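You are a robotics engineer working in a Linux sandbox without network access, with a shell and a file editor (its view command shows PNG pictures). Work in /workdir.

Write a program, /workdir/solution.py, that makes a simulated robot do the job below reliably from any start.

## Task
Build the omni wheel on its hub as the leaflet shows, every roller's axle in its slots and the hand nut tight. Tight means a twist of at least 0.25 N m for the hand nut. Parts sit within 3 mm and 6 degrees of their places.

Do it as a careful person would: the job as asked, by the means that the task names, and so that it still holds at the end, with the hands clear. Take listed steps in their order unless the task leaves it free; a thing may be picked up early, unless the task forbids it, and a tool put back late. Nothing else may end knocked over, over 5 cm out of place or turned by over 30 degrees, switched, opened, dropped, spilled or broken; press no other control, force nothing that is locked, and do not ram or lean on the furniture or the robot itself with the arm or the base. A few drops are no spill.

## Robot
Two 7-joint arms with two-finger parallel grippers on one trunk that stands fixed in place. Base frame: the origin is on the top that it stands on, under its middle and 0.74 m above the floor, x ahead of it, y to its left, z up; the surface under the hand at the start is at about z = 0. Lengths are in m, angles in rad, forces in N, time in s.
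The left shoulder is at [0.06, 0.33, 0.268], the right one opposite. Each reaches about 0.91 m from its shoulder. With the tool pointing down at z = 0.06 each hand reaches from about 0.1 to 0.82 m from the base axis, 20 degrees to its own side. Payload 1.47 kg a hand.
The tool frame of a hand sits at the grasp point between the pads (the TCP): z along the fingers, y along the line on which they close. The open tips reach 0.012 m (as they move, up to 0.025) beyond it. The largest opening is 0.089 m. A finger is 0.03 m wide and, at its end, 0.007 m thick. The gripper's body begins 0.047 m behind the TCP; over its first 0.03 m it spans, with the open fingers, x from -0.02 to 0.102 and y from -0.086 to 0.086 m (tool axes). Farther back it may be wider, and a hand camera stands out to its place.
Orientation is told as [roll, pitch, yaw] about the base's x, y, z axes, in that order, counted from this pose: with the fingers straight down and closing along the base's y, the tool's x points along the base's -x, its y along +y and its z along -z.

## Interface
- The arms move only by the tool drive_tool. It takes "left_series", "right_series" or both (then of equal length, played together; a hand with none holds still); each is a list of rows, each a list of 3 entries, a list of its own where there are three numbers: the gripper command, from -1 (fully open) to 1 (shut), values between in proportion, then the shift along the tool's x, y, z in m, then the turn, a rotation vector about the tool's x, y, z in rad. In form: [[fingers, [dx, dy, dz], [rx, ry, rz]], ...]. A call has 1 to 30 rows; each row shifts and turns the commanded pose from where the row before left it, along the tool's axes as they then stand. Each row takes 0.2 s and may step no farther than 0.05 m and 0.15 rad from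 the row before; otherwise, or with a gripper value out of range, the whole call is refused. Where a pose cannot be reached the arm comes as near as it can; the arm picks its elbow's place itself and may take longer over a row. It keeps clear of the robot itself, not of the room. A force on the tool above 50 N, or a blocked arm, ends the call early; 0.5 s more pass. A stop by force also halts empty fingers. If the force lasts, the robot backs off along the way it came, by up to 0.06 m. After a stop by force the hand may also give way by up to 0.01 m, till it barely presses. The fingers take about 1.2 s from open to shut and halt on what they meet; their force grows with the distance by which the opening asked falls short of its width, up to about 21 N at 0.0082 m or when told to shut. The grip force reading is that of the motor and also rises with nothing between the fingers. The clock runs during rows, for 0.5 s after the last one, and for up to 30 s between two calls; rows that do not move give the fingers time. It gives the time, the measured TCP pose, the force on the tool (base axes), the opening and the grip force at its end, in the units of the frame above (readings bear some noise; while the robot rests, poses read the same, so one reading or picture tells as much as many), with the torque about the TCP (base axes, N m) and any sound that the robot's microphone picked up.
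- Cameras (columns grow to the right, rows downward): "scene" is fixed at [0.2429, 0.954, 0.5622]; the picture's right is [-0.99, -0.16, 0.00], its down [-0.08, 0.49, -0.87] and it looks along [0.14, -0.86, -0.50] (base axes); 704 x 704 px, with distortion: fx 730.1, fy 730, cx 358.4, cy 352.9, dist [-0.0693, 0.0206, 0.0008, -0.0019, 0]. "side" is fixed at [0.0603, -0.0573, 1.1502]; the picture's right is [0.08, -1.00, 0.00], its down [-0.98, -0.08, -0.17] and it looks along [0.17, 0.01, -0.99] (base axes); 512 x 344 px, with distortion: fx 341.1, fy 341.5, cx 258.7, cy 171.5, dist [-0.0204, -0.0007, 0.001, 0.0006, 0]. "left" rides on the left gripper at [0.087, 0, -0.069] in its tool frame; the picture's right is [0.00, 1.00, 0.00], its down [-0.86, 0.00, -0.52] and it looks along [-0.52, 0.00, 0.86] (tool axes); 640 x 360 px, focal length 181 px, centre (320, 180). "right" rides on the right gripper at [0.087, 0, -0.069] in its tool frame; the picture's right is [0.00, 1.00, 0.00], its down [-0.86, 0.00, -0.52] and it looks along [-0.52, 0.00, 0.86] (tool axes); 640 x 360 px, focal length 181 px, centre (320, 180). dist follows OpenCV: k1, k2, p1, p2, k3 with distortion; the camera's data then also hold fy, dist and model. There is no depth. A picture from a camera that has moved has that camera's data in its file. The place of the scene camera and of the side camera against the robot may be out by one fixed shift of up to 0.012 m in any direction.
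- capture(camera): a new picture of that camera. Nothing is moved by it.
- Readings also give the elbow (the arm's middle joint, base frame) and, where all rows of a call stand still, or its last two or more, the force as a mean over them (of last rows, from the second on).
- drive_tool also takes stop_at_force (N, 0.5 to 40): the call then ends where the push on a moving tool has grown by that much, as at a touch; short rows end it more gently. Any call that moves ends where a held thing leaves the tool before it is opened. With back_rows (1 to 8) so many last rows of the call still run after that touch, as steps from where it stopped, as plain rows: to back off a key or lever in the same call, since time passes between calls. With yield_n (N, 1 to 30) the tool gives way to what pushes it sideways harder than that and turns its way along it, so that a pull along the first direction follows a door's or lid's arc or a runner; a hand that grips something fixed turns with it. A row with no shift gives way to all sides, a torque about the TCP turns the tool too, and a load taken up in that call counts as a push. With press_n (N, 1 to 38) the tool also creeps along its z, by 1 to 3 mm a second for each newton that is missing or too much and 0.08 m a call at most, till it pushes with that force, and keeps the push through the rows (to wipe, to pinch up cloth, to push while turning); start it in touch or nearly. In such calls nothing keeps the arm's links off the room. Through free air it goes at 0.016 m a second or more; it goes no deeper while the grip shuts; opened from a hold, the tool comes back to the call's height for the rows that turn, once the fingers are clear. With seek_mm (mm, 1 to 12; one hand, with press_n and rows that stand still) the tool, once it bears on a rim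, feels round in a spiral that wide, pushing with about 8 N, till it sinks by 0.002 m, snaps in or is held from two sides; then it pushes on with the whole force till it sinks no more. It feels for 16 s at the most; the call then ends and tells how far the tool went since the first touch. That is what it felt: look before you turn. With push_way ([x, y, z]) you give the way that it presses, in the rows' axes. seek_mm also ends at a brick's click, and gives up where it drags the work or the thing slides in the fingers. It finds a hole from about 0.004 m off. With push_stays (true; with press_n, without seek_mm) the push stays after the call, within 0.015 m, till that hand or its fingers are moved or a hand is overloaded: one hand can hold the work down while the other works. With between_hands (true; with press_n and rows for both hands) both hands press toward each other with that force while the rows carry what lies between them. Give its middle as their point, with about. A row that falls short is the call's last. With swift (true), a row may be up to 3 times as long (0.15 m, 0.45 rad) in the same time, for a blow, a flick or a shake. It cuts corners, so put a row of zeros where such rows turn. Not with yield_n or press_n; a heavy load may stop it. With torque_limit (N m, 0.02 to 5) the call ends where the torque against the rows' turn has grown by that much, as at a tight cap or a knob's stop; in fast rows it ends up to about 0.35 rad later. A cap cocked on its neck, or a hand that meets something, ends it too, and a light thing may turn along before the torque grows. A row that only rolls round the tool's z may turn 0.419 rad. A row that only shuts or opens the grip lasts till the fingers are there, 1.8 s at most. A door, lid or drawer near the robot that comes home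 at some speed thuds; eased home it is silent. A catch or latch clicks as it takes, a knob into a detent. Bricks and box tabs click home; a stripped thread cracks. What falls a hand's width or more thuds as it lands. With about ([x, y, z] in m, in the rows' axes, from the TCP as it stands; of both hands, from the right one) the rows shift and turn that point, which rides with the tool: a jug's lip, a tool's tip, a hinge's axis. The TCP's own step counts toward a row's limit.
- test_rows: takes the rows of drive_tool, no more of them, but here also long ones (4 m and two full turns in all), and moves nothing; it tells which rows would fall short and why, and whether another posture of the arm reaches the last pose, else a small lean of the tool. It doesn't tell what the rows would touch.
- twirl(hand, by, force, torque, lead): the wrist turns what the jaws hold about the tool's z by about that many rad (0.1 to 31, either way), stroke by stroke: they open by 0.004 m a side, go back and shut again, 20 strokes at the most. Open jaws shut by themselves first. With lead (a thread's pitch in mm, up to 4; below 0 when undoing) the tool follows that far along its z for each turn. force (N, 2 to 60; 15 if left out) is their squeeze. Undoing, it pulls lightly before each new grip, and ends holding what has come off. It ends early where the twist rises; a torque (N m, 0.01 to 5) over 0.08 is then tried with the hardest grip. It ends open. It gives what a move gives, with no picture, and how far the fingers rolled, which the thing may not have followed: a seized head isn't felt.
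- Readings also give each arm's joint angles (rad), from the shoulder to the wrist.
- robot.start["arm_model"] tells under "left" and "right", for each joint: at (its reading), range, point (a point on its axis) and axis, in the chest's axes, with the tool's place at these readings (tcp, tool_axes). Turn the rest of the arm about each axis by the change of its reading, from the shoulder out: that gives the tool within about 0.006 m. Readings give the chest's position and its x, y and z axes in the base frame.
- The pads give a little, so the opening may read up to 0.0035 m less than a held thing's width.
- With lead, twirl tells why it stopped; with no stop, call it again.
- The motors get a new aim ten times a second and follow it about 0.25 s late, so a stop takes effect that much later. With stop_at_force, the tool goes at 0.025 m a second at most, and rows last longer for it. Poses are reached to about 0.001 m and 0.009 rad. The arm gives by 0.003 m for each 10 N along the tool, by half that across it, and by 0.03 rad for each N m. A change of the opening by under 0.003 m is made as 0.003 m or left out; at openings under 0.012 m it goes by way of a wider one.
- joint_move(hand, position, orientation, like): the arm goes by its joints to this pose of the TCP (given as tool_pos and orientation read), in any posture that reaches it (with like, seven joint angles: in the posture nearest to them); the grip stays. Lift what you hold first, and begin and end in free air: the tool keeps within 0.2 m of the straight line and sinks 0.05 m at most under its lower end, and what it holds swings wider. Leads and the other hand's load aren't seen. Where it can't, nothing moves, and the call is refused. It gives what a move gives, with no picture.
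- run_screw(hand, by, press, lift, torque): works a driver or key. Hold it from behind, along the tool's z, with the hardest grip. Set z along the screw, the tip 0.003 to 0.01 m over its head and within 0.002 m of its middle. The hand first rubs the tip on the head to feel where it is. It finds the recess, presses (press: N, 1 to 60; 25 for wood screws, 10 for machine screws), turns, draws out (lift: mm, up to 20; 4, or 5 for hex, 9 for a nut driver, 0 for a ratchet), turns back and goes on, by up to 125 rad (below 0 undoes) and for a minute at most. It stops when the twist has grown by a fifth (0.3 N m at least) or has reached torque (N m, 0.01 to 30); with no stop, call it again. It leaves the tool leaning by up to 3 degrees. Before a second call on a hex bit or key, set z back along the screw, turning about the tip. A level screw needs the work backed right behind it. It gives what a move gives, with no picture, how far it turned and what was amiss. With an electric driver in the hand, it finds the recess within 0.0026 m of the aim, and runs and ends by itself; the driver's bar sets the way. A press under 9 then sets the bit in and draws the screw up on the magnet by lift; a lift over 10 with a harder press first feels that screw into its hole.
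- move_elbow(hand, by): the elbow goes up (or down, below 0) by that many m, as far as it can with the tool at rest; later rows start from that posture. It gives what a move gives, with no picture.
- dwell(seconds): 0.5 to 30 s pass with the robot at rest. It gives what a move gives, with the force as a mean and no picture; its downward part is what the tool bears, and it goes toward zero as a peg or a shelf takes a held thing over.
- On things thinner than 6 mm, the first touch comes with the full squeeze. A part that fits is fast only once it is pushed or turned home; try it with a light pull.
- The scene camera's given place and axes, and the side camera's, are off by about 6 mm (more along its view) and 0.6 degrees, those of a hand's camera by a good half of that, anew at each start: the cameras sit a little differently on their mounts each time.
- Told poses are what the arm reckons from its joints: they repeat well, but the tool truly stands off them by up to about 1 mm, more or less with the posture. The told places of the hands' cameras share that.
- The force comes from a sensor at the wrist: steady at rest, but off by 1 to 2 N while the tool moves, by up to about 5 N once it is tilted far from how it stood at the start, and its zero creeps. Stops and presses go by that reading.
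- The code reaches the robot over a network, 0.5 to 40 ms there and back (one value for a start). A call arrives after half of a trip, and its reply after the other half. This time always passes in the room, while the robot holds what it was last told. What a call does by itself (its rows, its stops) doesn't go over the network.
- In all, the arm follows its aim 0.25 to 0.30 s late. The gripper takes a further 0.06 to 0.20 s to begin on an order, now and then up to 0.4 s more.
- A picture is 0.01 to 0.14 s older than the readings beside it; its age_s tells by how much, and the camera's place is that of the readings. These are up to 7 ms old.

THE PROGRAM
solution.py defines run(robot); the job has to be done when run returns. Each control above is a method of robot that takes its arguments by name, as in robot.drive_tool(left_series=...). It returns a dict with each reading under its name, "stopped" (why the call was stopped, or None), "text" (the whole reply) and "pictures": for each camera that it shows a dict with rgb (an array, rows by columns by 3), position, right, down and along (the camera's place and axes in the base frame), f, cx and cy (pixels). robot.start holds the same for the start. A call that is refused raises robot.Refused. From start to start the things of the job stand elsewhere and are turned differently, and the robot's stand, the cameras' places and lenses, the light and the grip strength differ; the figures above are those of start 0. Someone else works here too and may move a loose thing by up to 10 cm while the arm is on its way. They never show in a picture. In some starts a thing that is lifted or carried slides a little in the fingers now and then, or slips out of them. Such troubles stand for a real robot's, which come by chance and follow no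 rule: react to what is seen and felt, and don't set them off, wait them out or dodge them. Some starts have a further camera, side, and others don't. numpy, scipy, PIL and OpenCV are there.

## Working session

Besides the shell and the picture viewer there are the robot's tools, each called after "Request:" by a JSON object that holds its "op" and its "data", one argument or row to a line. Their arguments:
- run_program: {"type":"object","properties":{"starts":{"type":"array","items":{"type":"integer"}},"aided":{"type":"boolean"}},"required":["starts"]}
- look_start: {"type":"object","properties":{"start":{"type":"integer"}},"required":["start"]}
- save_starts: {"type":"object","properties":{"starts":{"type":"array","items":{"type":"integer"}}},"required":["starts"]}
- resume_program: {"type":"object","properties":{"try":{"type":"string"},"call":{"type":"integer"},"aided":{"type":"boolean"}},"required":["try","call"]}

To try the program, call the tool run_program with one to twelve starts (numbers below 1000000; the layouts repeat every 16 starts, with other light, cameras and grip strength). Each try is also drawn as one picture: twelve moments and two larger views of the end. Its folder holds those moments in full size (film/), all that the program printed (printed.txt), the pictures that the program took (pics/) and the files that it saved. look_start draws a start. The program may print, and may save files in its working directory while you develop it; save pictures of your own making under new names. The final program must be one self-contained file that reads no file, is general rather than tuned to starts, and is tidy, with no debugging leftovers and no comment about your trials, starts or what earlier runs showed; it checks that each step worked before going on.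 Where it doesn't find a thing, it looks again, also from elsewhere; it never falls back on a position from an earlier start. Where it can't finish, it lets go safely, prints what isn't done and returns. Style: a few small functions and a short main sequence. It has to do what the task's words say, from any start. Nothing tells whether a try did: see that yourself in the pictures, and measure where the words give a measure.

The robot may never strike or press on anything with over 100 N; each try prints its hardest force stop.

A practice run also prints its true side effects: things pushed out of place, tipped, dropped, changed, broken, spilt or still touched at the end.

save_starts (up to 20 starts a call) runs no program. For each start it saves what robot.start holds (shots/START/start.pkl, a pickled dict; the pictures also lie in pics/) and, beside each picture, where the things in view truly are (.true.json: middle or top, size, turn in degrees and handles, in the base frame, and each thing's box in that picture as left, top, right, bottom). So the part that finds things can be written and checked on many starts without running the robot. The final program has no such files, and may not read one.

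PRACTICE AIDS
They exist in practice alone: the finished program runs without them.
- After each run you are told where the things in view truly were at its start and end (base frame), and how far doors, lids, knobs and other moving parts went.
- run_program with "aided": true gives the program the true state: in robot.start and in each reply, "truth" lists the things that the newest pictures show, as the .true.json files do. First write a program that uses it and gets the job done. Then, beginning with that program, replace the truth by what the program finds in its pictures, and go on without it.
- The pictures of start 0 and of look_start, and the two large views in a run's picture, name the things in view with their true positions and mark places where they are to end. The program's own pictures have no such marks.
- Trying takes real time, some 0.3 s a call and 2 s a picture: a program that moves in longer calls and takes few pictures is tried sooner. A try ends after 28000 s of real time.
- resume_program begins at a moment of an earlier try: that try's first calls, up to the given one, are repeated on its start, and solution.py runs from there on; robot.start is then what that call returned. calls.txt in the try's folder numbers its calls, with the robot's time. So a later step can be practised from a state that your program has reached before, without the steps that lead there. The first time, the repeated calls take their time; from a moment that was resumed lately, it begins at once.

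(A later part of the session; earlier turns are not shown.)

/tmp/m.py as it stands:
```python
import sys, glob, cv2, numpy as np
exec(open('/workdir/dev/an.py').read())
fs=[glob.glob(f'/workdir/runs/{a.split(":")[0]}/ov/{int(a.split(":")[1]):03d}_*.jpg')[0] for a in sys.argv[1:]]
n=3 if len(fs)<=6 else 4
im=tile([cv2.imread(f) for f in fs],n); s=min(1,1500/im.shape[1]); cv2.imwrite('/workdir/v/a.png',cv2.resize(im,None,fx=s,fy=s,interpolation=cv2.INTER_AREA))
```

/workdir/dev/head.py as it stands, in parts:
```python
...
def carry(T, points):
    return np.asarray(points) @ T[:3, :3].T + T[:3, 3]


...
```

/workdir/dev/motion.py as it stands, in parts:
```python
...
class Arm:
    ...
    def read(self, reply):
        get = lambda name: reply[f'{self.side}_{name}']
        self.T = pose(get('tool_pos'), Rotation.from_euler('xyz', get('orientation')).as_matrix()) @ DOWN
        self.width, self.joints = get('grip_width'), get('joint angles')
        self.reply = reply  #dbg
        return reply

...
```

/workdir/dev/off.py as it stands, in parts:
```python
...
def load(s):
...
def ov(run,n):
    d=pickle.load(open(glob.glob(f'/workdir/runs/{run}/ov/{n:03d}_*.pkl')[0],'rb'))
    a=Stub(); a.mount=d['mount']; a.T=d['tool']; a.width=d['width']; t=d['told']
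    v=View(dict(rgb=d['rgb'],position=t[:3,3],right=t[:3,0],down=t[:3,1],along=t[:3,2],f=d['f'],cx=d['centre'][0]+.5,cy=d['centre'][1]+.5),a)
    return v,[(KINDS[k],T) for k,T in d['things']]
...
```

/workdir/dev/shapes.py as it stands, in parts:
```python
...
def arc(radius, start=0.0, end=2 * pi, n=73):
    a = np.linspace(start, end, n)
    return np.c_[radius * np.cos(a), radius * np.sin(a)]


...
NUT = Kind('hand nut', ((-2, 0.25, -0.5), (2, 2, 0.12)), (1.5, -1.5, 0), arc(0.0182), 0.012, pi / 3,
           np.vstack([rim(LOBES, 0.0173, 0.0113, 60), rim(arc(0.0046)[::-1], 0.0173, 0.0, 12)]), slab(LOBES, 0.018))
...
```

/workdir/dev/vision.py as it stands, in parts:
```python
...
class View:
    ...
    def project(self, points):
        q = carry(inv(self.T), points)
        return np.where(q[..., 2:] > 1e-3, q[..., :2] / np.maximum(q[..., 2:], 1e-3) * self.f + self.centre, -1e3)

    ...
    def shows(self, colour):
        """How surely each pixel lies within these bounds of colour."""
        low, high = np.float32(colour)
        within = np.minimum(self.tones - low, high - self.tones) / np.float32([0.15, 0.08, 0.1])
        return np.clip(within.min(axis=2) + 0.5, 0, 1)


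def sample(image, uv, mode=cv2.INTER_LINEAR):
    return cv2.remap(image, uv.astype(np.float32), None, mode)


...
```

Request:
{"op": "run_program", "data": {
  "starts": [56,57,58,59,60,61,62,63,64,65,66,67],
  "aided": false
}}

```text
start 56: the program ran to its end; ended at 673 s after 461 calls; force stops 0; side effects: none; picture: runs/032_start56/film.png
truly, at the start (base frame, m): lower spider middle [0.409, 0.146, 0.005], turned -10.0 degrees; double spider middle [0.432, 0.307, 0.013], turned -84.0 degrees; top spider middle [0.438, 0.47, 0.008], turned 5.0 degrees; wheel roller middle [0.287, 0.265, 0.014], turned 53.0 degrees; wheel roller middle [0.242, -0.352, 0.014], turned -156.0 degrees; wheel roller middle [0.344, -0.32, 0.014], turned -144.0 degrees; wheel roller middle [0.375, 0.028, 0.014], turned 127.0 degrees; wheel roller middle [0.402, 0.097, 0.015], turned 98.0 degrees; wheel roller middle [0.186, -0.042, 0.014], turned -99.0 degrees; wheel roller middle [0.452, -0.221, 0.014], turned 91.0 degrees; wheel roller middle [0.229, -0.265, 0.014], turned -133.0 degrees; thick washer middle [0.098, -0.053, 0.005], turned -28.0 degrees; hand nut middle [0.465, -0.156, 0.009], turned -75.0 degrees; wheel hub middle [0.245, 0.1, 0.062], turned -90.0 degrees; wheel leaflet middle [0.638, 0.047, 0.133], turned -85.0 degrees; tennis ball middle [0.219, 0.381, 0.037], turned 61.0 degrees
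truly, at the end (base frame, m): lower spider middle [0.245, 0.1, 0.04], turned -89.0 degrees; double spider middle [0.245, 0.1, 0.058], turned -90.0 degrees; top spider middle [0.245, 0.1, 0.078], turned -90.0 degrees; wheel roller middle [0.278, 0.134, 0.068], turned 45.0 degrees; wheel roller middle [0.212, 0.066, 0.068], turned 45.0 degrees; wheel roller middle [0.279, 0.067, 0.068], turned 135.0 degrees; wheel roller middle [0.198, 0.1, 0.042], turned 1.0 degrees; wheel roller middle [0.246, 0.053, 0.042], turned 91.0 degrees; wheel roller middle [0.292, 0.101, 0.042], turned 1.0 degrees; wheel roller middle [0.245, 0.147, 0.042], turned -90.0 degrees; wheel roller middle [0.212, 0.133, 0.068], turned -44.0 degrees; thick washer middle [0.245, 0.1, 0.09], turned 4.0 degrees; hand nut middle [0.245, 0.1, 0.104], turned -68.0 degrees; tennis ball middle [0.219, 0.381, 0.037], turned 61.0 degrees; small green dish middle [0.219, 0.381, 0.01], turned -119.0 degrees
The wheel is built.

start 57: the program ran to its end; ended at 689 s after 465 calls; force stops 0; side effects: none; picture: runs/032_start57/film.png
truly, at the start (base frame, m): lower spider middle [0.24, 0.16, 0.005], turned 3.0 degrees; double spider middle [0.417, 0.243, 0.013], turned -59.0 degrees; top spider middle [0.416, 0.475, 0.008], turned -160.0 degrees; wheel roller middle [0.142, -0.253, 0.014], turned -147.0 degrees; wheel roller middle [0.479, 0.107, 0.014], turned 98.0 degrees; wheel roller middle [0.555, -0.241, 0.014], turned 102.0 degrees; wheel roller middle [0.545, -0.151, 0.014], turned -132.0 degrees; wheel roller middle [0.433, 0.022, 0.014], turned 55.0 degrees; wheel roller middle [0.143, -0.052, 0.014], turned -41.0 degrees; wheel roller middle [0.254, -0.048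, 0.014], turned -135.0 degrees; wheel roller middle [0.544, 0.034, 0.014], turned 92.0 degrees; thick washer middle [0.19, 0.046, 0.005], turned 132.0 degrees; hand nut middle [0.306, -0.38, 0.009], turned -47.0 degrees; wheel hub middle [0.295, 0.05, 0.062], turned -90.0 degrees; wheel leaflet middle [0.698, 0.023, 0.133], turned -89.0 degrees; tennis ball middle [0.253, 0.349, 0.037], turned 60.0 degrees
truly, at the end (base frame, m): lower spider middle [0.295, 0.05, 0.04], turned 2.0 degrees; double spider middle [0.295, 0.05, 0.058], turned -89.0 degrees; top spider middle [0.295, 0.05, 0.078], turned 91.0 degrees; wheel roller middle [0.262, 0.082, 0.068], turned -44.0 degrees; wheel roller middle [0.296, 0.003, 0.042], turned -88.0 degrees; wheel roller middle [0.329, 0.017, 0.068], turned 136.0 degrees; wheel roller middle [0.263, 0.016, 0.068], turned 46.0 degrees; wheel roller middle [0.327, 0.084, 0.068], turned 46.0 degrees; wheel roller middle [0.294, 0.097, 0.042], turned 91.0 degrees; wheel roller middle [0.342, 0.051, 0.042], turned -178.0 degrees; wheel roller middle [0.249, 0.049, 0.042], turned -178.0 degrees; thick washer middle [0.294, 0.05, 0.09], turned -74.0 degrees; hand nut middle [0.295, 0.05, 0.104], turned -18.0 degrees; tennis ball middle [0.253, 0.349, 0.037], turned 60.0 degrees; small green dish middle [0.253, 0.349, 0.01], turned -120.0 degrees
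The wheel is built.

start 58: the program ran to its end; ended at 788 s after 538 calls; force stops 0; side effects: none; picture: runs/032_start58/film.png
truly, at the start (base frame, m): lower spider middle [0.192, 0.171, 0.005], turned -100.0 degrees; double spider middle [0.443, 0.123, 0.013], turned -103.0 degrees; top spider middle [0.412, 0.411, 0.008], turned 161.0 degrees; wheel roller middle [0.231, -0.056, 0.014], turned 99.0 degrees; wheel roller middle [0.17, 0.012, 0.014], turned -58.0 degrees; wheel roller middle [0.408, -0.4, 0.014], turned -82.0 degrees; wheel roller middle [0.314, -0.353, 0.014], turned -150.0 degrees; wheel roller middle [0.218, -0.128, 0.014], turned 77.0 degrees; wheel roller middle [0.444, 0.0, 0.014], turned -92.0 degrees; wheel roller middle [0.544, -0.181, 0.014], turned 153.0 degrees; wheel roller middle [0.145, -0.193, 0.014], turned 29.0 degrees; thick washer middle [0.314, 0.131, 0.005], turned -84.0 degrees; hand nut middle [0.52, -0.017, 0.009], turned 36.0 degrees; wheel hub middle [0.295, 0.05, 0.062], turned -90.0 degrees; wheel leaflet middle [0.696, 0.049, 0.133], turned -89.0 degrees
truly, at the end (base frame, m): lower spider middle [0.295, 0.05, 0.04], turned 92.0 degrees; double spider middle [0.295, 0.05, 0.058], turned -88.0 degrees; top spider middle [0.295, 0.05, 0.078], turned 2.0 degrees; wheel roller middle [0.342, 0.052, 0.042], turned -178.0 degrees; wheel roller middle [0.293, 0.097, 0.042], turned 92.0 degrees; wheel roller middle [0.329, 0.019, 0.068], turned 137.0 degrees; wheel roller middle [0.263, 0.016, 0.068], turned 47.0 degrees; wheel roller middle [0.248, 0.048, 0.042], turned -178.0 degrees; wheel roller middle [0.297, 0.003, 0.042], turned -88.0 degrees; wheel roller middle [0.261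, 0.081, 0.068], turned -43.0 degrees; wheel roller middle [0.327, 0.085, 0.068], turned 47.0 degrees; thick washer middle [0.296, 0.05, 0.09], turned 30.0 degrees; hand nut middle [0.295, 0.05, 0.104], turned -18.0 degrees; tennis ball middle [0.225, 0.404, 0.037], turned 58.0 degrees; small green dish middle [0.225, 0.404, 0.01], turned -122.0 degrees
roller: its axle is not in the slots
The wheel is built.

start 59: the program ran to its end; ended at 674 s after 453 calls; force stops 0; side effects: none; picture: runs/032_start59/film.png
truly, at the start (base frame, m): lower spider middle [0.17, 0.048, 0.005], turned -116.0 degrees; double spider middle [0.454, 0.126, 0.013], turned 67.0 degrees; top spider middle [0.504, 0.328, 0.008], turned 103.0 degrees; wheel roller middle [0.163, -0.03, 0.014], turned -101.0 degrees; wheel roller middle [0.172, -0.234, 0.014], turned -90.0 degrees; wheel roller middle [0.383, -0.126, 0.015], turned -64.0 degrees; wheel roller middle [0.227, -0.475, 0.014], turned 9.0 degrees; wheel roller middle [0.154, -0.09, 0.014], turned 120.0 degrees; wheel roller middle [0.431, -0.457, 0.014], turned -85.0 degrees; wheel roller middle [0.47, -0.167, 0.014], turned -12.0 degrees; wheel roller middle [0.413, -0.013, 0.014], turned 161.0 degrees; thick washer middle [0.511, -0.038, 0.005], turned -127.0 degrees; hand nut middle [0.498, -0.31, 0.009], turned -104.0 degrees; wheel hub middle [0.295, -0.05, 0.062], turned -90.0 degrees; wheel leaflet middle [0.687, -0.109, 0.133], turned -85.0 degrees
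truly, at the end (base frame, m): lower spider middle [0.295, -0.05, 0.04], turned -179.0 degrees; double spider middle [0.295, -0.05, 0.058], turned 1.0 degrees; top spider middle [0.295, -0.05, 0.078], turned 1.0 degrees; wheel roller middle [0.248, -0.051, 0.042], turned -178.0 degrees; wheel roller middle [0.262, -0.084, 0.068], turned -134.0 degrees; wheel roller middle [0.342, -0.049, 0.042], turned 1.0 degrees; wheel roller middle [0.329, -0.082, 0.068], turned -44.0 degrees; wheel roller middle [0.294, -0.003, 0.042], turned -89.0 degrees; wheel roller middle [0.261, -0.017, 0.068], turned 136.0 degrees; wheel roller middle [0.296, -0.097, 0.042], turned -89.0 degrees; wheel roller middle [0.328, -0.016, 0.068], turned -134.0 degrees; thick washer middle [0.295, -0.05, 0.09], turned 17.0 degrees; hand nut middle [0.295, -0.05, 0.104], turned 102.0 degrees
The wheel is built.

start 60: the program ran to its end; ended at 646 s after 450 calls; force stops 0; side effects: none; picture: runs/032_start60/film.png
truly, at the start (base frame, m): lower spider middle [0.123, 0.188, 0.005], turned 122.0 degrees; double spider middle [0.414, 0.319, 0.013], turned -86.0 degrees; top spider middle [0.455, 0.492, 0.008], turned 123.0 degrees; wheel roller middle [0.293, 0.278, 0.014], turned 62.0 degrees; wheel roller middle [0.536, 0.054, 0.014], turned 153.0 degrees; wheel roller middle [0.502, -0.043, 0.014], turned -131.0 degrees; wheel roller middle [0.58, -0.117, 0.014], turned 124.0 degrees; wheel roller middle [0.237, -0.278, 0.014], turned 1.0 degrees; wheel roller middle [0.238, 0.036, 0.014], turned 89.0 degrees; wheel roller middle [0.492, -0.167, 0.014], turned 58.0 degrees; wheel roller middle [0.439, 0.072, 0.014], turned 48.0 degrees; thick washer middle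 [0.5, 0.14, 0.005], turned -88.0 degrees; hand nut middle [0.433, 0.161, 0.009], turned 68.0 degrees; wheel hub middle [0.295, 0.15, 0.062], turned -90.0 degrees; wheel leaflet middle [0.703, 0.191, 0.133], turned -92.0 degrees; tennis ball middle [0.159, 0.446, 0.037], turned 92.0 degrees
truly, at the end (base frame, m): lower spider middle [0.295, 0.15, 0.04], turned 90.0 degrees; double spider middle [0.295, 0.15, 0.058], turned -90.0 degrees; top spider middle [0.295, 0.15, 0.078], turned 0.0 degrees; wheel roller middle [0.329, 0.117, 0.068], turned -45.0 degrees; wheel roller middle [0.342, 0.151, 0.042], turned -180.0 degrees; wheel roller middle [0.328, 0.184, 0.068], turned -135.0 degrees; wheel roller middle [0.262, 0.117, 0.068], turned 46.0 degrees; wheel roller middle [0.262, 0.183, 0.068], turned 135.0 degrees; wheel roller middle [0.295, 0.103, 0.042], turned 90.0 degrees; wheel roller middle [0.248, 0.15, 0.042], turned -180.0 degrees; wheel roller middle [0.294, 0.197, 0.042], turned 91.0 degrees; thick washer middle [0.295, 0.15, 0.09], turned -112.0 degrees; hand nut middle [0.295, 0.15, 0.104], turned 44.0 degrees; tennis ball middle [0.159, 0.446, 0.037], turned 92.0 degrees; small green dish middle [0.159, 0.446, 0.01], turned -88.0 degrees
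The wheel is built.

start 61: the program ran to its end; ended at 742 s after 506 calls; force stops 0; side effects: none; picture: runs/032_start61/film.png
truly, at the start (base frame, m): lower spider middle [0.151, 0.147, 0.005], turned 24.0 degrees; double spider middle [0.485, 0.089, 0.013], turned -148.0 degrees; top spider middle [0.409, 0.285, 0.008], turned 88.0 degrees; wheel roller middle [0.337, 0.074, 0.014], turned -4.0 degrees; wheel roller middle [0.509, -0.303, 0.014], turned 82.0 degrees; wheel roller middle [0.425, -0.06, 0.014], turned -32.0 degrees; wheel roller middle [0.165, -0.154, 0.014], turned -30.0 degrees; wheel roller middle [0.269, -0.287, 0.015], turned -80.0 degrees; wheel roller middle [0.233, -0.15, 0.014], turned 171.0 degrees; wheel roller middle [0.3, -0.512, 0.014], turned 122.0 degrees; wheel roller middle [0.346, -0.285, 0.018], turned 104.0 degrees; thick washer middle [0.206, -0.029, 0.005], turned 80.0 degrees; hand nut middle [0.286, 0.16, 0.009], turned -7.0 degrees; wheel hub middle [0.295, -0.05, 0.062], turned -90.0 degrees; wheel leaflet middle [0.695, -0.022, 0.133], turned -87.0 degrees; tennis ball middle [0.215, 0.289, 0.037], turned 97.0 degrees
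truly, at the end (base frame, m): lower spider middle [0.295, -0.05, 0.04], turned -89.0 degrees; double spider middle [0.295, -0.05, 0.058], turned -179.0 degrees; top spider middle [0.295, -0.05, 0.078], turned 1.0 degrees; wheel roller middle [0.341, -0.05, 0.042], turned 1.0 degrees; wheel roller middle [0.261, -0.018, 0.068], turned 136.0 degrees; wheel roller middle [0.294, -0.003, 0.042], turned 91.0 degrees; wheel roller middle [0.327, -0.017, 0.068], turned 46.0 degrees; wheel roller middle [0.296, -0.097, 0.042], turned -89.0 degrees; wheel roller middle [0.248, -0.052, 0.042], turned 2.0 degrees; wheel roller middle [0.329, -0.083, 0.068], turned 136.0 degrees; wheel roller middle [0.263, -0.085, 0.068], turned 46.0 degrees; thick washer middle [0.295, -0.05, 0.09], turned -135.0 degrees; hand nut middle [0.295, -0.05, 0.104], turned -75.0 degrees; tennis ball middle [0.215, 0.289, 0.037], turned 97.0 degrees; small green dish middle [0.215, 0.289, 0.01], turned -83.0 degrees
roller: stopped in row 7 (right hand): the held thing left the tool; the commanded pose is now the measured one
The wheel is built.

start 62: the program ran to its end; ended at 691 s after 523 calls; force stops 0; side effects: none; picture: runs/032_start62/film.png
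truly, at the start (base frame, m): lower spider middle [0.284, 0.244, 0.005], turned 16.0 degrees; double spider middle [0.459, 0.248, 0.013], turned -103.0 degrees; top spider middle [0.455, 0.442, 0.008], turned -36.0 degrees; wheel roller middle [0.29, -0.007, 0.015], turned -19.0 degrees; wheel roller middle [0.156, 0.088, 0.014], turned -95.0 degrees; wheel roller middle [0.223, -0.112, 0.014], turned -71.0 degrees; wheel roller middle [0.363, -0.022, 0.018], turned 77.0 degrees; wheel roller middle [0.474, 0.115, 0.014], turned 162.0 degrees; wheel roller middle [0.505, -0.077, 0.014], turned 104.0 degrees; wheel roller middle [0.123, -0.229, 0.014], turned -5.0 degrees; wheel roller middle [0.463, -0.21, 0.014], turned -10.0 degrees; thick washer middle [0.502, 0.037, 0.005], turned 101.0 degrees; hand nut middle [0.393, 0.054, 0.009], turned 154.0 degrees; wheel hub middle [0.295, 0.1, 0.062], turned -90.0 degrees; wheel leaflet middle [0.676, 0.063, 0.133], turned -88.0 degrees; tennis ball middle [0.188, 0.436, 0.037], turned 76.0 degrees
truly, at the end (base frame, m): lower spider middle [0.295, 0.1, 0.04], turned 1.0 degrees; double spider middle [0.295, 0.1, 0.058], turned -179.0 degrees; top spider middle [0.295, 0.1, 0.078], turned -89.0 degrees; wheel roller middle [0.342, 0.101, 0.042], turned 1.0 degrees; wheel roller middle [0.294, 0.147, 0.042], turned 91.0 degrees; wheel roller middle [0.248, 0.099, 0.042], turned -179.0 degrees; wheel roller middle [0.328, 0.068, 0.068], turned -44.0 degrees; wheel roller middle [0.296, 0.053, 0.042], turned 92.0 degrees; wheel roller middle [0.327, 0.134, 0.068], turned -134.0 degrees; wheel roller middle [0.261, 0.133, 0.068], turned -44.0 degrees; wheel roller middle [0.262, 0.066, 0.068], turned -134.0 degrees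; thick washer middle [0.295, 0.1, 0.09], turned -107.0 degrees; hand nut middle [0.295, 0.1, 0.104], turned 49.0 degrees; tennis ball middle [0.188, 0.436, 0.037], turned 76.0 degrees; small green dish middle [0.188, 0.436, 0.01], turned -104.0 degrees
The wheel is built.

start 63: the program ran to its end; ended at 721 s after 500 calls; force stops 0; side effects: none; picture: runs/032_start63/film.png
truly, at the start (base frame, m): lower spider middle [0.153, 0.195, 0.005], turned -142.0 degrees; double spider middle [0.428, 0.239, 0.013], turned 159.0 degrees; top spider middle [0.405, 0.42, 0.008], turned 148.0 degrees; wheel roller middle [0.567, -0.236, 0.014], turned 130.0 degrees; wheel roller middle [0.368, -0.023, 0.014], turned 19.0 degrees; wheel roller middle [0.119, -0.091, 0.014], turned -140.0 degrees; wheel roller middle [0.179, -0.007, 0.014], turned 84.0 degrees; wheel roller middle [0.448, -0.049, 0.014], turned 15.0 degrees; wheel roller middle [0.202, -0.222, 0.014], turned 156.0 degrees; wheel roller middle [0.295, -0.377, 0.014], turned -48.0 degrees; wheel roller middle [0.314, -0.125, 0.018], turned -72.0 degrees; thick washer middle [0.554, 0.096, 0.005], turned 120.0 degrees; hand nut middle [0.384, 0.081, 0.009], turned -114.0 degrees; wheel hub middle [0.295, 0.05, 0.062], turned -90.0 degrees; wheel leaflet middle [0.703, 0.068, 0.133], turned -91.0 degrees; tennis ball middle [0.197, 0.411, 0.037], turned 72.0 degrees
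truly, at the end (base frame, m): lower spider middle [0.295, 0.05, 0.04], turned 91.0 degrees; double spider middle [0.295, 0.05, 0.058], turned 92.0 degrees; top spider middle [0.295, 0.05, 0.078], turned 92.0 degrees; wheel roller middle [0.248, 0.048, 0.042], turned 2.0 degrees; wheel roller middle [0.33, 0.017, 0.068], turned -43.0 degrees; wheel roller middle [0.328, 0.084, 0.068], turned -133.0 degrees; wheel roller middle [0.342, 0.051, 0.042], turned -178.0 degrees; wheel roller middle [0.294, 0.096, 0.042], turned 92.0 degrees; wheel roller middle [0.263, 0.015, 0.068], turned 47.0 degrees; wheel roller middle [0.297, 0.003, 0.042], turned -88.0 degrees; wheel roller middle [0.261, 0.082, 0.068], turned -43.0 degrees; thick washer middle [0.295, 0.05, 0.09], turned -98.0 degrees; hand nut middle [0.295, 0.05, 0.104], turned 105.0 degrees; tennis ball middle [0.197, 0.411, 0.037], turned 72.0 degrees; small green dish middle [0.197, 0.411, 0.01], turned -108.0 degrees
The wheel is built.

start 64: the program ran to its end; ended at 709 s after 516 calls; force stops 0; side effects: none; picture: runs/032_start64/film.png
truly, at the start (base frame, m): lower spider middle [0.248, 0.155, 0.005], turned -129.0 degrees; double spider middle [0.493, 0.187, 0.013], turned -102.0 degrees; top spider middle [0.447, 0.426, 0.008], turned 20.0 degrees; wheel roller middle [0.368, -0.371, 0.014], turned 8.0 degrees; wheel roller middle [0.56, -0.302, 0.014], turned -79.0 degrees; wheel roller middle [0.156, -0.087, 0.014], turned -47.0 degrees; wheel roller middle [0.22, 0.012, 0.014], turned -13.0 degrees; wheel roller middle [0.267, -0.105, 0.014], turned 104.0 degrees; wheel roller middle [0.496, -0.132, 0.014], turned 104.0 degrees; wheel roller middle [0.129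, -0.211, 0.014], turned -94.0 degrees; wheel roller middle [0.484, -0.055, 0.014], turned -101.0 degrees; thick washer middle [0.442, 0.036, 0.005], turned 97.0 degrees; hand nut middle [0.573, -0.225, 0.009], turned 71.0 degrees; wheel leaflet middle [0.687, 0.069, 0.133], turned -91.0 degrees; wheel hub middle [0.295, 0.0, 0.062], turned -90.0 degrees
truly, at the end (base frame, m): lower spider middle [0.295, 0.0, 0.04], turned 91.0 degrees; double spider middle [0.295, 0.0, 0.058], turned -89.0 degrees; top spider middle [0.295, 0.0, 0.078], turned -89.0 degrees; wheel roller middle [0.262, -0.034, 0.068], turned 46.0 degrees; wheel roller middle [0.261, 0.033, 0.068], turned 136.0 degrees; wheel roller middle [0.248, -0.001, 0.042], turned -179.0 degrees; wheel roller middle [0.342, 0.001, 0.042], turned -179.0 degrees; wheel roller middle [0.294, 0.047, 0.042], turned -89.0 degrees; wheel roller middle [0.329, -0.032, 0.068], turned 136.0 degrees; wheel roller middle [0.328, 0.034, 0.068], turned -134.0 degrees; wheel roller middle [0.296, -0.047, 0.042], turned 91.0 degrees; thick washer middle [0.295, 0.0, 0.09], turned 173.0 degrees; hand nut middle [0.295, 0.0, 0.104], turned -75.0 degrees; tennis ball middle [0.27, 0.31, 0.037], turned 88.0 degrees; small green dish middle [0.27, 0.31, 0.01], turned -92.0 degrees
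roller: it is not where it was
The wheel is built.

start 65: the program ran to its end; ended at 747 s after 486 calls; force stops 0; side effects: none; picture: runs/032_start65/film.png
truly, at the start (base frame, m): lower spider middle [0.137, -0.046, 0.005], turned 56.0 degrees; double spider middle [0.435, -0.002, 0.013], turned -55.0 degrees; top spider middle [0.398, 0.209, 0.008], turned -32.0 degrees; wheel roller middle [0.211, -0.264, 0.014], turned 49.0 degrees; wheel roller middle [0.19, -0.346, 0.014], turned 21.0 degrees; wheel roller middle [0.322, -0.614, 0.014], turned -32.0 degrees; wheel roller middle [0.476, -0.454, 0.014], turned -1.0 degrees; wheel roller middle [0.379, -0.258, 0.016], turned -163.0 degrees; wheel roller middle [0.532, -0.381, 0.014], turned 7.0 degrees; wheel roller middle [0.209, -0.18, 0.014], turned 168.0 degrees; wheel roller middle [0.305, -0.33, 0.018], turned -118.0 degrees; thick washer middle [0.541, -0.256, 0.005], turned -179.0 degrees; hand nut middle [0.449, -0.208, 0.009], turned 116.0 degrees; wheel leaflet middle [0.7, -0.11, 0.133], turned -91.0 degrees; wheel hub middle [0.295, -0.15, 0.062], turned -90.0 degrees
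truly, at the end (base frame, m): lower spider middle [0.295, -0.15, 0.04], turned 1.0 degrees; double spider middle [0.295, -0.15, 0.058], turned 1.0 degrees; top spider middle [0.295, -0.15, 0.078], turned -179.0 degrees; wheel roller middle [0.327, -0.116, 0.068], turned 47.0 degrees; wheel roller middle [0.329, -0.183, 0.068], turned -44.0 degrees; wheel roller middle [0.296, -0.197, 0.042], turned -89.0 degrees; wheel roller middle [0.248, -0.151, 0.042], turned -179.0 degrees; wheel roller middle [0.262, -0.184, 0.068], turned 46.0 degrees; wheel roller middle [0.294, -0.103, 0.042], turned 91.0 degrees; wheel roller middle [0.342, -0.149, 0.042], turned -179.0 degrees; wheel roller middle [0.261, -0.118, 0.068], turned -44.0 degrees; thick washer middle [0.295, -0.15, 0.09], turned -93.0 degrees; hand nut middle [0.295, -0.15, 0.104], turned -14.0 degrees
The wheel is built.

start 66: the program ran to its end; ended at 677 s after 470 calls; force stops 0; side effects: none; picture: runs/032_start66/film.png
truly, at the start (base frame, m): lower spider middle [0.128, 0.158, 0.005], turned 141.0 degrees; double spider middle [0.413, 0.159, 0.013], turned -99.0 degrees; top spider middle [0.439, 0.414, 0.008], turned -99.0 degrees; wheel roller middle [0.195, -0.11, 0.014], turned 55.0 degrees; wheel roller middle [0.114, -0.229, 0.014], turned 125.0 degrees; wheel roller middle [0.543, -0.255, 0.014], turned -99.0 degrees; wheel roller middle [0.4, -0.283, 0.018], turned 171.0 degrees; wheel roller middle [0.239, -0.037, 0.014], turned 120.0 degrees; wheel roller middle [0.246, -0.379, 0.014], turned -122.0 degrees; wheel roller middle [0.561, -0.052, 0.014], turned -157.0 degrees; wheel roller middle [0.352, -0.02, 0.014], turned -82.0 degrees; thick washer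 middle [0.42, 0.034, 0.005], turned 166.0 degrees; hand nut middle [0.551, 0.199, 0.009], turned -36.0 degrees; wheel hub middle [0.295, 0.05, 0.062], turned -90.0 degrees; wheel leaflet middle [0.71, -0.006, 0.133], turned -90.0 degrees; tennis ball middle [0.289, 0.368, 0.037], turned 112.0 degrees
truly, at the end (base frame, m): lower spider middle [0.295, 0.05, 0.04], turned 91.0 degrees; double spider middle [0.295, 0.05, 0.058], turned -179.0 degrees; top spider middle [0.295, 0.05, 0.078], turned 91.0 degrees; wheel roller middle [0.297, 0.003, 0.042], turned -89.0 degrees; wheel roller middle [0.329, 0.017, 0.068], turned -44.0 degrees; wheel roller middle [0.328, 0.084, 0.068], turned -134.0 degrees; wheel roller middle [0.342, 0.05, 0.042], turned -179.0 degrees; wheel roller middle [0.263, 0.016, 0.068], turned 46.0 degrees; wheel roller middle [0.261, 0.082, 0.068], turned 136.0 degrees; wheel roller middle [0.249, 0.048, 0.042], turned 1.0 degrees; wheel roller middle [0.294, 0.096, 0.042], turned 91.0 degrees; thick washer middle [0.295, 0.05, 0.09], turned -89.0 degrees; hand nut middle [0.295, 0.05, 0.104], turned -81.0 degrees; tennis ball middle [0.289, 0.368, 0.037], turned 112.0 degrees; small green dish middle [0.289, 0.368, 0.01], turned -68.0 degrees
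The wheel is built.

start 67: the program ran to its end; ended at 665 s after 462 calls; force stops 0; side effects: none; picture: runs/032_start67/film.png
truly, at the start (base frame, m): lower spider middle [0.284, 0.453, 0.005], turned -78.0 degrees; double spider middle [0.435, 0.358, 0.013], turned -7.0 degrees; top spider middle [0.48, 0.563, 0.008], turned -4.0 degrees; wheel roller middle [0.237, -0.15, 0.014], turned 64.0 degrees; wheel roller middle [0.132, 0.078, 0.014], turned 34.0 degrees; wheel roller middle [0.144, 0.212, 0.014], turned -137.0 degrees; wheel roller middle [0.541, 0.076, 0.014], turned -36.0 degrees; wheel roller middle [0.165, 0.324, 0.014], turned 6.0 degrees; wheel roller middle [0.432, 0.239, 0.014], turned 34.0 degrees; wheel roller middle [0.311, 0.151, 0.014], turned 109.0 degrees; wheel roller middle [0.545, -0.027, 0.014], turned -5.0 degrees; thick washer middle [0.523, 0.238, 0.005], turned 83.0 degrees; hand nut middle [0.215, 0.129, 0.009], turned 108.0 degrees; wheel hub middle [0.295, 0.25, 0.062], turned -90.0 degrees; tennis ball middle [0.13, 0.523, 0.037], turned 126.0 degrees; small green dish middle [0.13, 0.523, 0.01], turned -54.0 degrees
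truly, at the end (base frame, m): lower spider middle [0.295, 0.25, 0.04], turned -89.0 degrees; double spider middle [0.295, 0.25, 0.058], turned -89.0 degrees; top spider middle [0.295, 0.25, 0.078], turned 1.0 degrees; wheel roller middle [0.329, 0.218, 0.068], turned -44.0 degrees; wheel roller middle [0.248, 0.249, 0.042], turned 1.0 degrees; wheel roller middle [0.261, 0.282, 0.068], turned 136.0 degrees; wheel roller middle [0.327, 0.284, 0.068], turned 47.0 degrees; wheel roller middle [0.263, 0.216, 0.068], turned -134.0 degrees; wheel roller middle [0.342, 0.251, 0.042], turned 1.0 degrees; wheel roller middle [0.296, 0.203, 0.042], turned 91.0 degrees; wheel roller middle [0.294, 0.297, 0.042], turned 92.0 degrees; thick washer middle [0.295, 0.25, 0.09], turned 68.0 degrees; hand nut middle [0.295, 0.25, 0.104], turned 106.0 degrees; tennis ball middle [0.13, 0.523, 0.037], turned 126.0 degrees; small green dish middle [0.13, 0.523, 0.01], turned -54.0 degrees; wheel hub middle [0.295, 0.25, 0.062], turned -89.0 degrees
The wheel is built.
```

View /workdir/runs/032_start61/film.png

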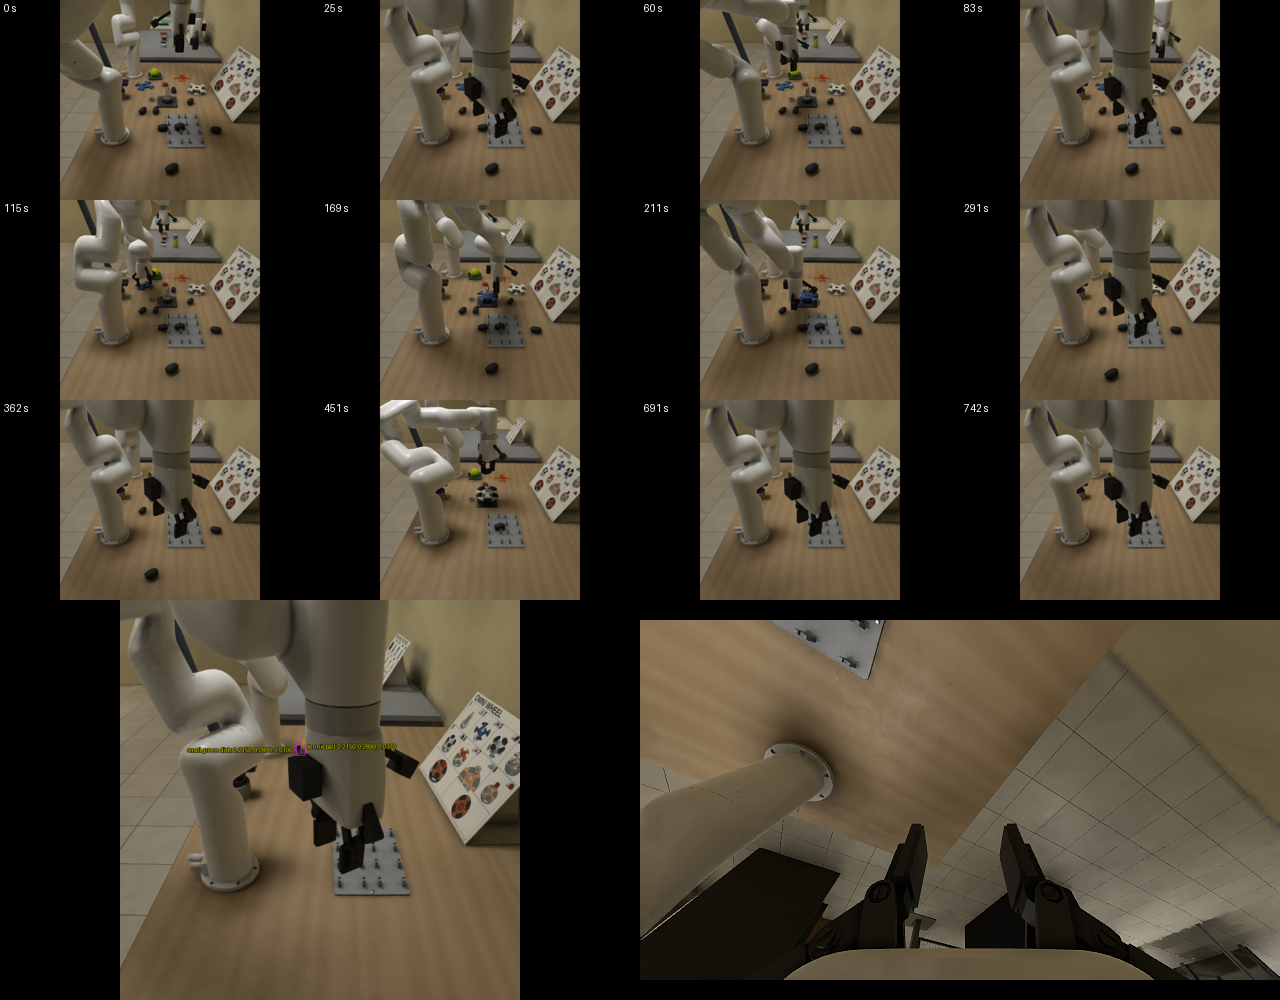

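```bash
cd /workdir; for r in runs/02[34]_* runs/028_* runs/029_* runs/030_*; do [ -f $r/log.txt ] && awk -v r=$r '/^PLAN/{n++} /left the tool/ && !/^stopped/{print r, "pick", n, $0}' $r/log.txt | cut -c1-120; done; grep -h 'left the tool' runs/032_*/printed.txt
```

```text
runs/023_start0 pick 4 roller: stopped in row 8 (left hand): the held thing left the tool; the commanded pose is now the
runs/023_start0 pick 13 top spider: stopped in row 6 (left hand): the held thing left the tool; the commanded pose is no
runs/023_start3 pick 12 washer: stopped in row 6 (left hand): the held thing left the tool; the commanded pose is now th
runs/023_start5 pick 14 hand nut: stopped in row 15 (right hand): the held thing left the tool; the commanded pose is no
runs/024_start11 pick 1 lower spider: stopped in row 12 (left hand): the held thing left the tool; the commanded pose is
runs/024_start8 pick 1 lower spider: stopped in row 6 (left hand): the held thing left the tool; the commanded pose is n
runs/024_start8 pick 3 roller: stopped in row 4 (right hand): the held thing left the tool; the commanded pose is now th
runs/028_start39 pick 11 roller: stopped in row 12 (right hand): the held thing left the tool; the commanded pose is now
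runs/028_start40 pick 13 roller: stopped in row 16 (right hand): the held thing left the tool; the commanded pose is now
runs/028_start40 pick 15 roller: stopped in row 8 (right hand): the held thing left the tool; the commanded pose is now 
runs/029_start45 pick 1 lower spider: stopped in row 3 (right hand): the held thing left the tool; the commanded pose is
runs/029_start45 pick 9 double spider: stopped in row 1 (left hand): the held thing left the tool; the commanded pose is
runs/029_start51 pick 8 double spider: stopped in row 5 (left hand): the held thing left the tool; the commanded pose is
runs/030_start12188 pick 8 roller: stopped in row 1 (left hand): the held thing left the tool; the commanded pose is now
runs/030_start4052 pick 1 lower spider: stopped in row 6 (left hand): the held thing left the tool; the commanded pose i
runs/030_start5069 pick 2 roller: stopped in row 3 (right hand): the held thing left the tool; the commanded pose is now
runs/030_start5069 pick 9 roller: stopped in row 1 (right hand): the held thing left the tool; the commanded pose is now
runs/030_start8120 pick 11 roller: stopped in row 10 (right hand): the held thing left the tool; the commanded pose is n
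roller: stopped in row 7 (right hand): the held thing left the tool; the commanded pose is now the measured one
```

```bash
cd /workdir && ls runs/031_start42/ov/*.jpg | xargs -n1 basename | tr '\n' ' '; echo; ls runs/031_start47/ov/*.jpg | xargs -n1 basename | tr '\n' ' '; python /tmp/m.py 031_start42:6 031_start42:7 031_start42:8 031_start47:21 031_start47:22 031_start47:23; ls runs/030_start1001/ov | tail -24 | grep jpg | tr '\n' ' '
```

```text
001_again.jpg 002_again.jpg 003_drop9.jpg 004_again.jpg 005_again.jpg 006_drop9.jpg 007_again.jpg 008_again.jpg 009_drop9.jpg 010_again.jpg 011_again.jpg 012_again.jpg 013_again.jpg 014_drop9.jpg 015_again.jpg 016_again.jpg 017_drop9.jpg 018_again.jpg 019_again.jpg 020_drop9.jpg 021_again.jpg 022_again.jpg 023_again.jpg 024_again.jpg 025_drop9.jpg 026_again.jpg 027_again.jpg 028_drop8.jpg 029_again.jpg 030_again.jpg 031_drop8.jpg 032_again.jpg 033_again.jpg 034_drop5.jpg 035_again.jpg 036_again.jpg 037_drop5.jpg 038_again.jpg 039_again.jpg 040_drop13.jpg 041_again.jpg 042_again.jpg 043_drop13.jpg 
001_again.jpg 002_lost.jpg 003_lost.jpg 004_again.jpg 005_again.jpg 006_drop13.jpg 007_again.jpg 008_again.jpg 009_drop9.jpg 010_again.jpg 011_again.jpg 012_drop9.jpg 013_again.jpg 014_again.jpg 015_drop9.jpg 016_again.jpg 017_again.jpg 018_drop9.jpg 019_again.jpg 020_again.jpg 021_drop9.jpg 022_again.jpg 023_again.jpg 024_drop9.jpg 025_again.jpg 026_again.jpg 027_drop9.jpg 028_again.jpg 029_again.jpg 030_drop8.jpg 031_again.jpg 032_again.jpg 033_drop8.jpg 034_again.jpg 035_again.jpg 036_drop5.jpg 037_again.jpg 038_again.jpg 039_drop5.jpg 040_again.jpg 041_again.jpg 042_drop13.jpg 043_again.jpg 044_again.jpg 045_drop13.jpg 051_again.jpg 052_held.jpg 053_again.jpg 054_again.jpg 055_held.jpg 056_again.jpg 057_again.jpg 058_held.jpg 059_nut.jpg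 060_nut.jpg 061_nut.jpg 062_nut.jpg 
```

View /workdir/v/a.png

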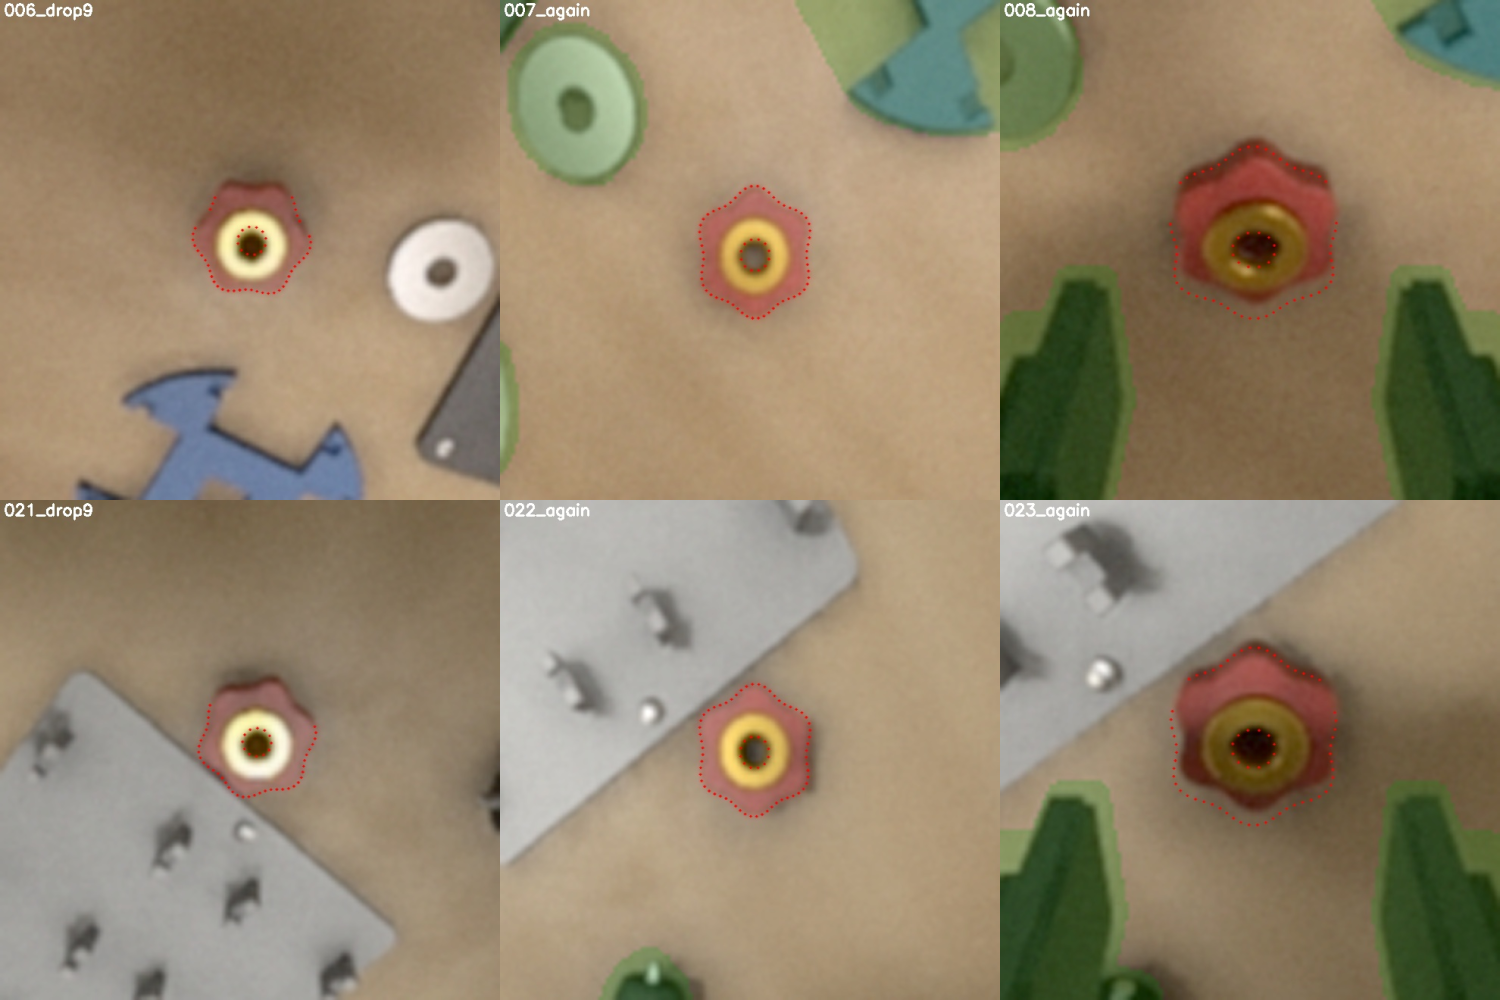

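```bash
cd /workdir && cat > /tmp/flip.py <<'E'
exec(open('/workdir/dev/off.py').read())
import os
res=[]
for f in sorted(glob.glob('/workdir/runs/0[23][0189]_start*/ov/*_again.pkl')+glob.glob('/workdir/runs/0[23][0189]_start*/ov/*_held.pkl')):
    d=pickle.load(open(f,'rb'))
    if d['things'][0][0]!='hand nut': continue
    run=f.split('/')[3]; n=int(os.path.basename(f)[:3])
    v,th=ov(run,n); T=th[0][1]
    ring=np.c_[arc(.008),np.full(73,.018)]
    uv=v.project(carry(T,ring)[None])
    red=sample(v.shows(NUT.colour),uv).mean()
    gb=np.median(sample(v.tones,uv)[0],axis=0)
    res.append((run,n,os.path.basename(f)[4:-4],red,gb,v.tool[2,3]))
for tag,lo,hi in (('again',.1,1),('again',0,.1),('held',0,1)):
    r=[x for x in res if x[2]==tag and lo<x[5]<hi]
    print(tag,lo,len(r))
    print('  031',np.sort([x[3] for x in r if x[0][:3]=='031']))
    print('  oth',np.sort([x[3] for x in r if x[0][:3]!='031']))
    print('  gb031',np.sort([x[4][2] for x in r if x[0][:3]=='031']))
    print('  gboth',np.sort([x[4][2] for x in r if x[0][:3]!='031']))
E
python /tmp/flip.py
```

```text
again 0.1 65
  031 [0. 0. 0. 0. 0. 0. 0. 0. 0. 1. 1. 1. 1. 1. 1. 1. 1. 1. 1. 1. 1. 1. 1. 1. 1.]
  oth [0.9 1.  1.  1.  1.  1.  1.  1.  1.  1.  1.  1.  1.  1.  1.  1.  1.  1.  1.  1.  1.  1.  1.  1.  1.  1.  1.  1.  1.  1.  1.  1.  1.  1.  1.  1.  1.  1.  1.  1. ]
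  gb031 [-0.23 -0.22 -0.21 -0.21 -0.2  -0.2  -0.18 -0.18 -0.17 -0.17 -0.17 -0.15 -0.12 -0.11 -0.1  -0.05  0.37  0.57  0.59  0.59  0.6   0.62  0.63  0.64  0.69]
  gboth [-0.25 -0.25 -0.24 -0.24 -0.24 -0.23 -0.23 -0.23 -0.22 -0.22 -0.22 -0.22 -0.21 -0.21 -0.21 -0.21 -0.21 -0.21 -0.21 -0.21 -0.21 -0.21 -0.21 -0.2  -0.2  -0.2  -0.2  -0.2  -0.2  -0.2  -0.19 -0.19 -0.19
 -0.18 -0.18 -0.18 -0.17 -0.16 -0.12 -0.12]
again 0 63
  031 [0.   0.   0.   0.   0.   0.   0.   0.   0.32 0.5  0.68 0.8  0.97 1.   1.   1.   1.   1.   1.   1.   1.   1.   1.  ]
  oth [0.4  0.4  0.55 0.57 0.79 0.9  0.92 0.96 0.97 0.98 0.98 0.99 1.   1.   1.   1.   1.   1.   1.   1.   1.   1.   1.   1.   1.   1.   1.   1.   1.   1.   1.   1.   1.   1.   1.   1.   1.   1.   1.
 1.  ]
  gb031 [-0.2  -0.18 -0.18 -0.17 -0.12 -0.09 -0.07 -0.06 -0.03  0.    0.03  0.08  0.08  0.12  0.15  0.76  0.81  0.82  1.12  1.19  1.22  1.28  1.37]
  gboth [-0.26 -0.24 -0.24 -0.24 -0.19 -0.19 -0.16 -0.16 -0.14 -0.14 -0.14 -0.13 -0.13 -0.13 -0.13 -0.13 -0.13 -0.12 -0.12 -0.11 -0.11 -0.11 -0.1  -0.09 -0.09 -0.09 -0.08 -0.01  0.01  0.01  0.02  0.02  0.03
  0.04  0.06  0.07  0.08  0.12  0.13  0.15]
held 0 37
  031 []
  oth [0.08 0.1  0.15 0.15 0.16 0.17 0.18 0.19 0.25 0.26 0.26 0.26 0.27 0.27 0.28 0.32 0.36 0.37 0.38 0.41 0.44 0.44 0.45 0.47 0.47 0.47 0.49 0.52 0.55 0.58 0.66 0.67 0.74 0.78 0.88 1.   1.  ]
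  gb031 []
  gboth [-0.23 -0.19 -0.19 -0.19  0.07  0.08  0.08  0.09  0.1   0.12  0.12  0.12  0.12  0.13  0.13  0.13  0.13  0.13  0.15  0.15  0.15  0.15  0.15  0.16  0.17  0.17  0.17  0.17  0.18  0.18  0.18  0.19  0.19
  0.2   0.2   0.21  0.21]
```

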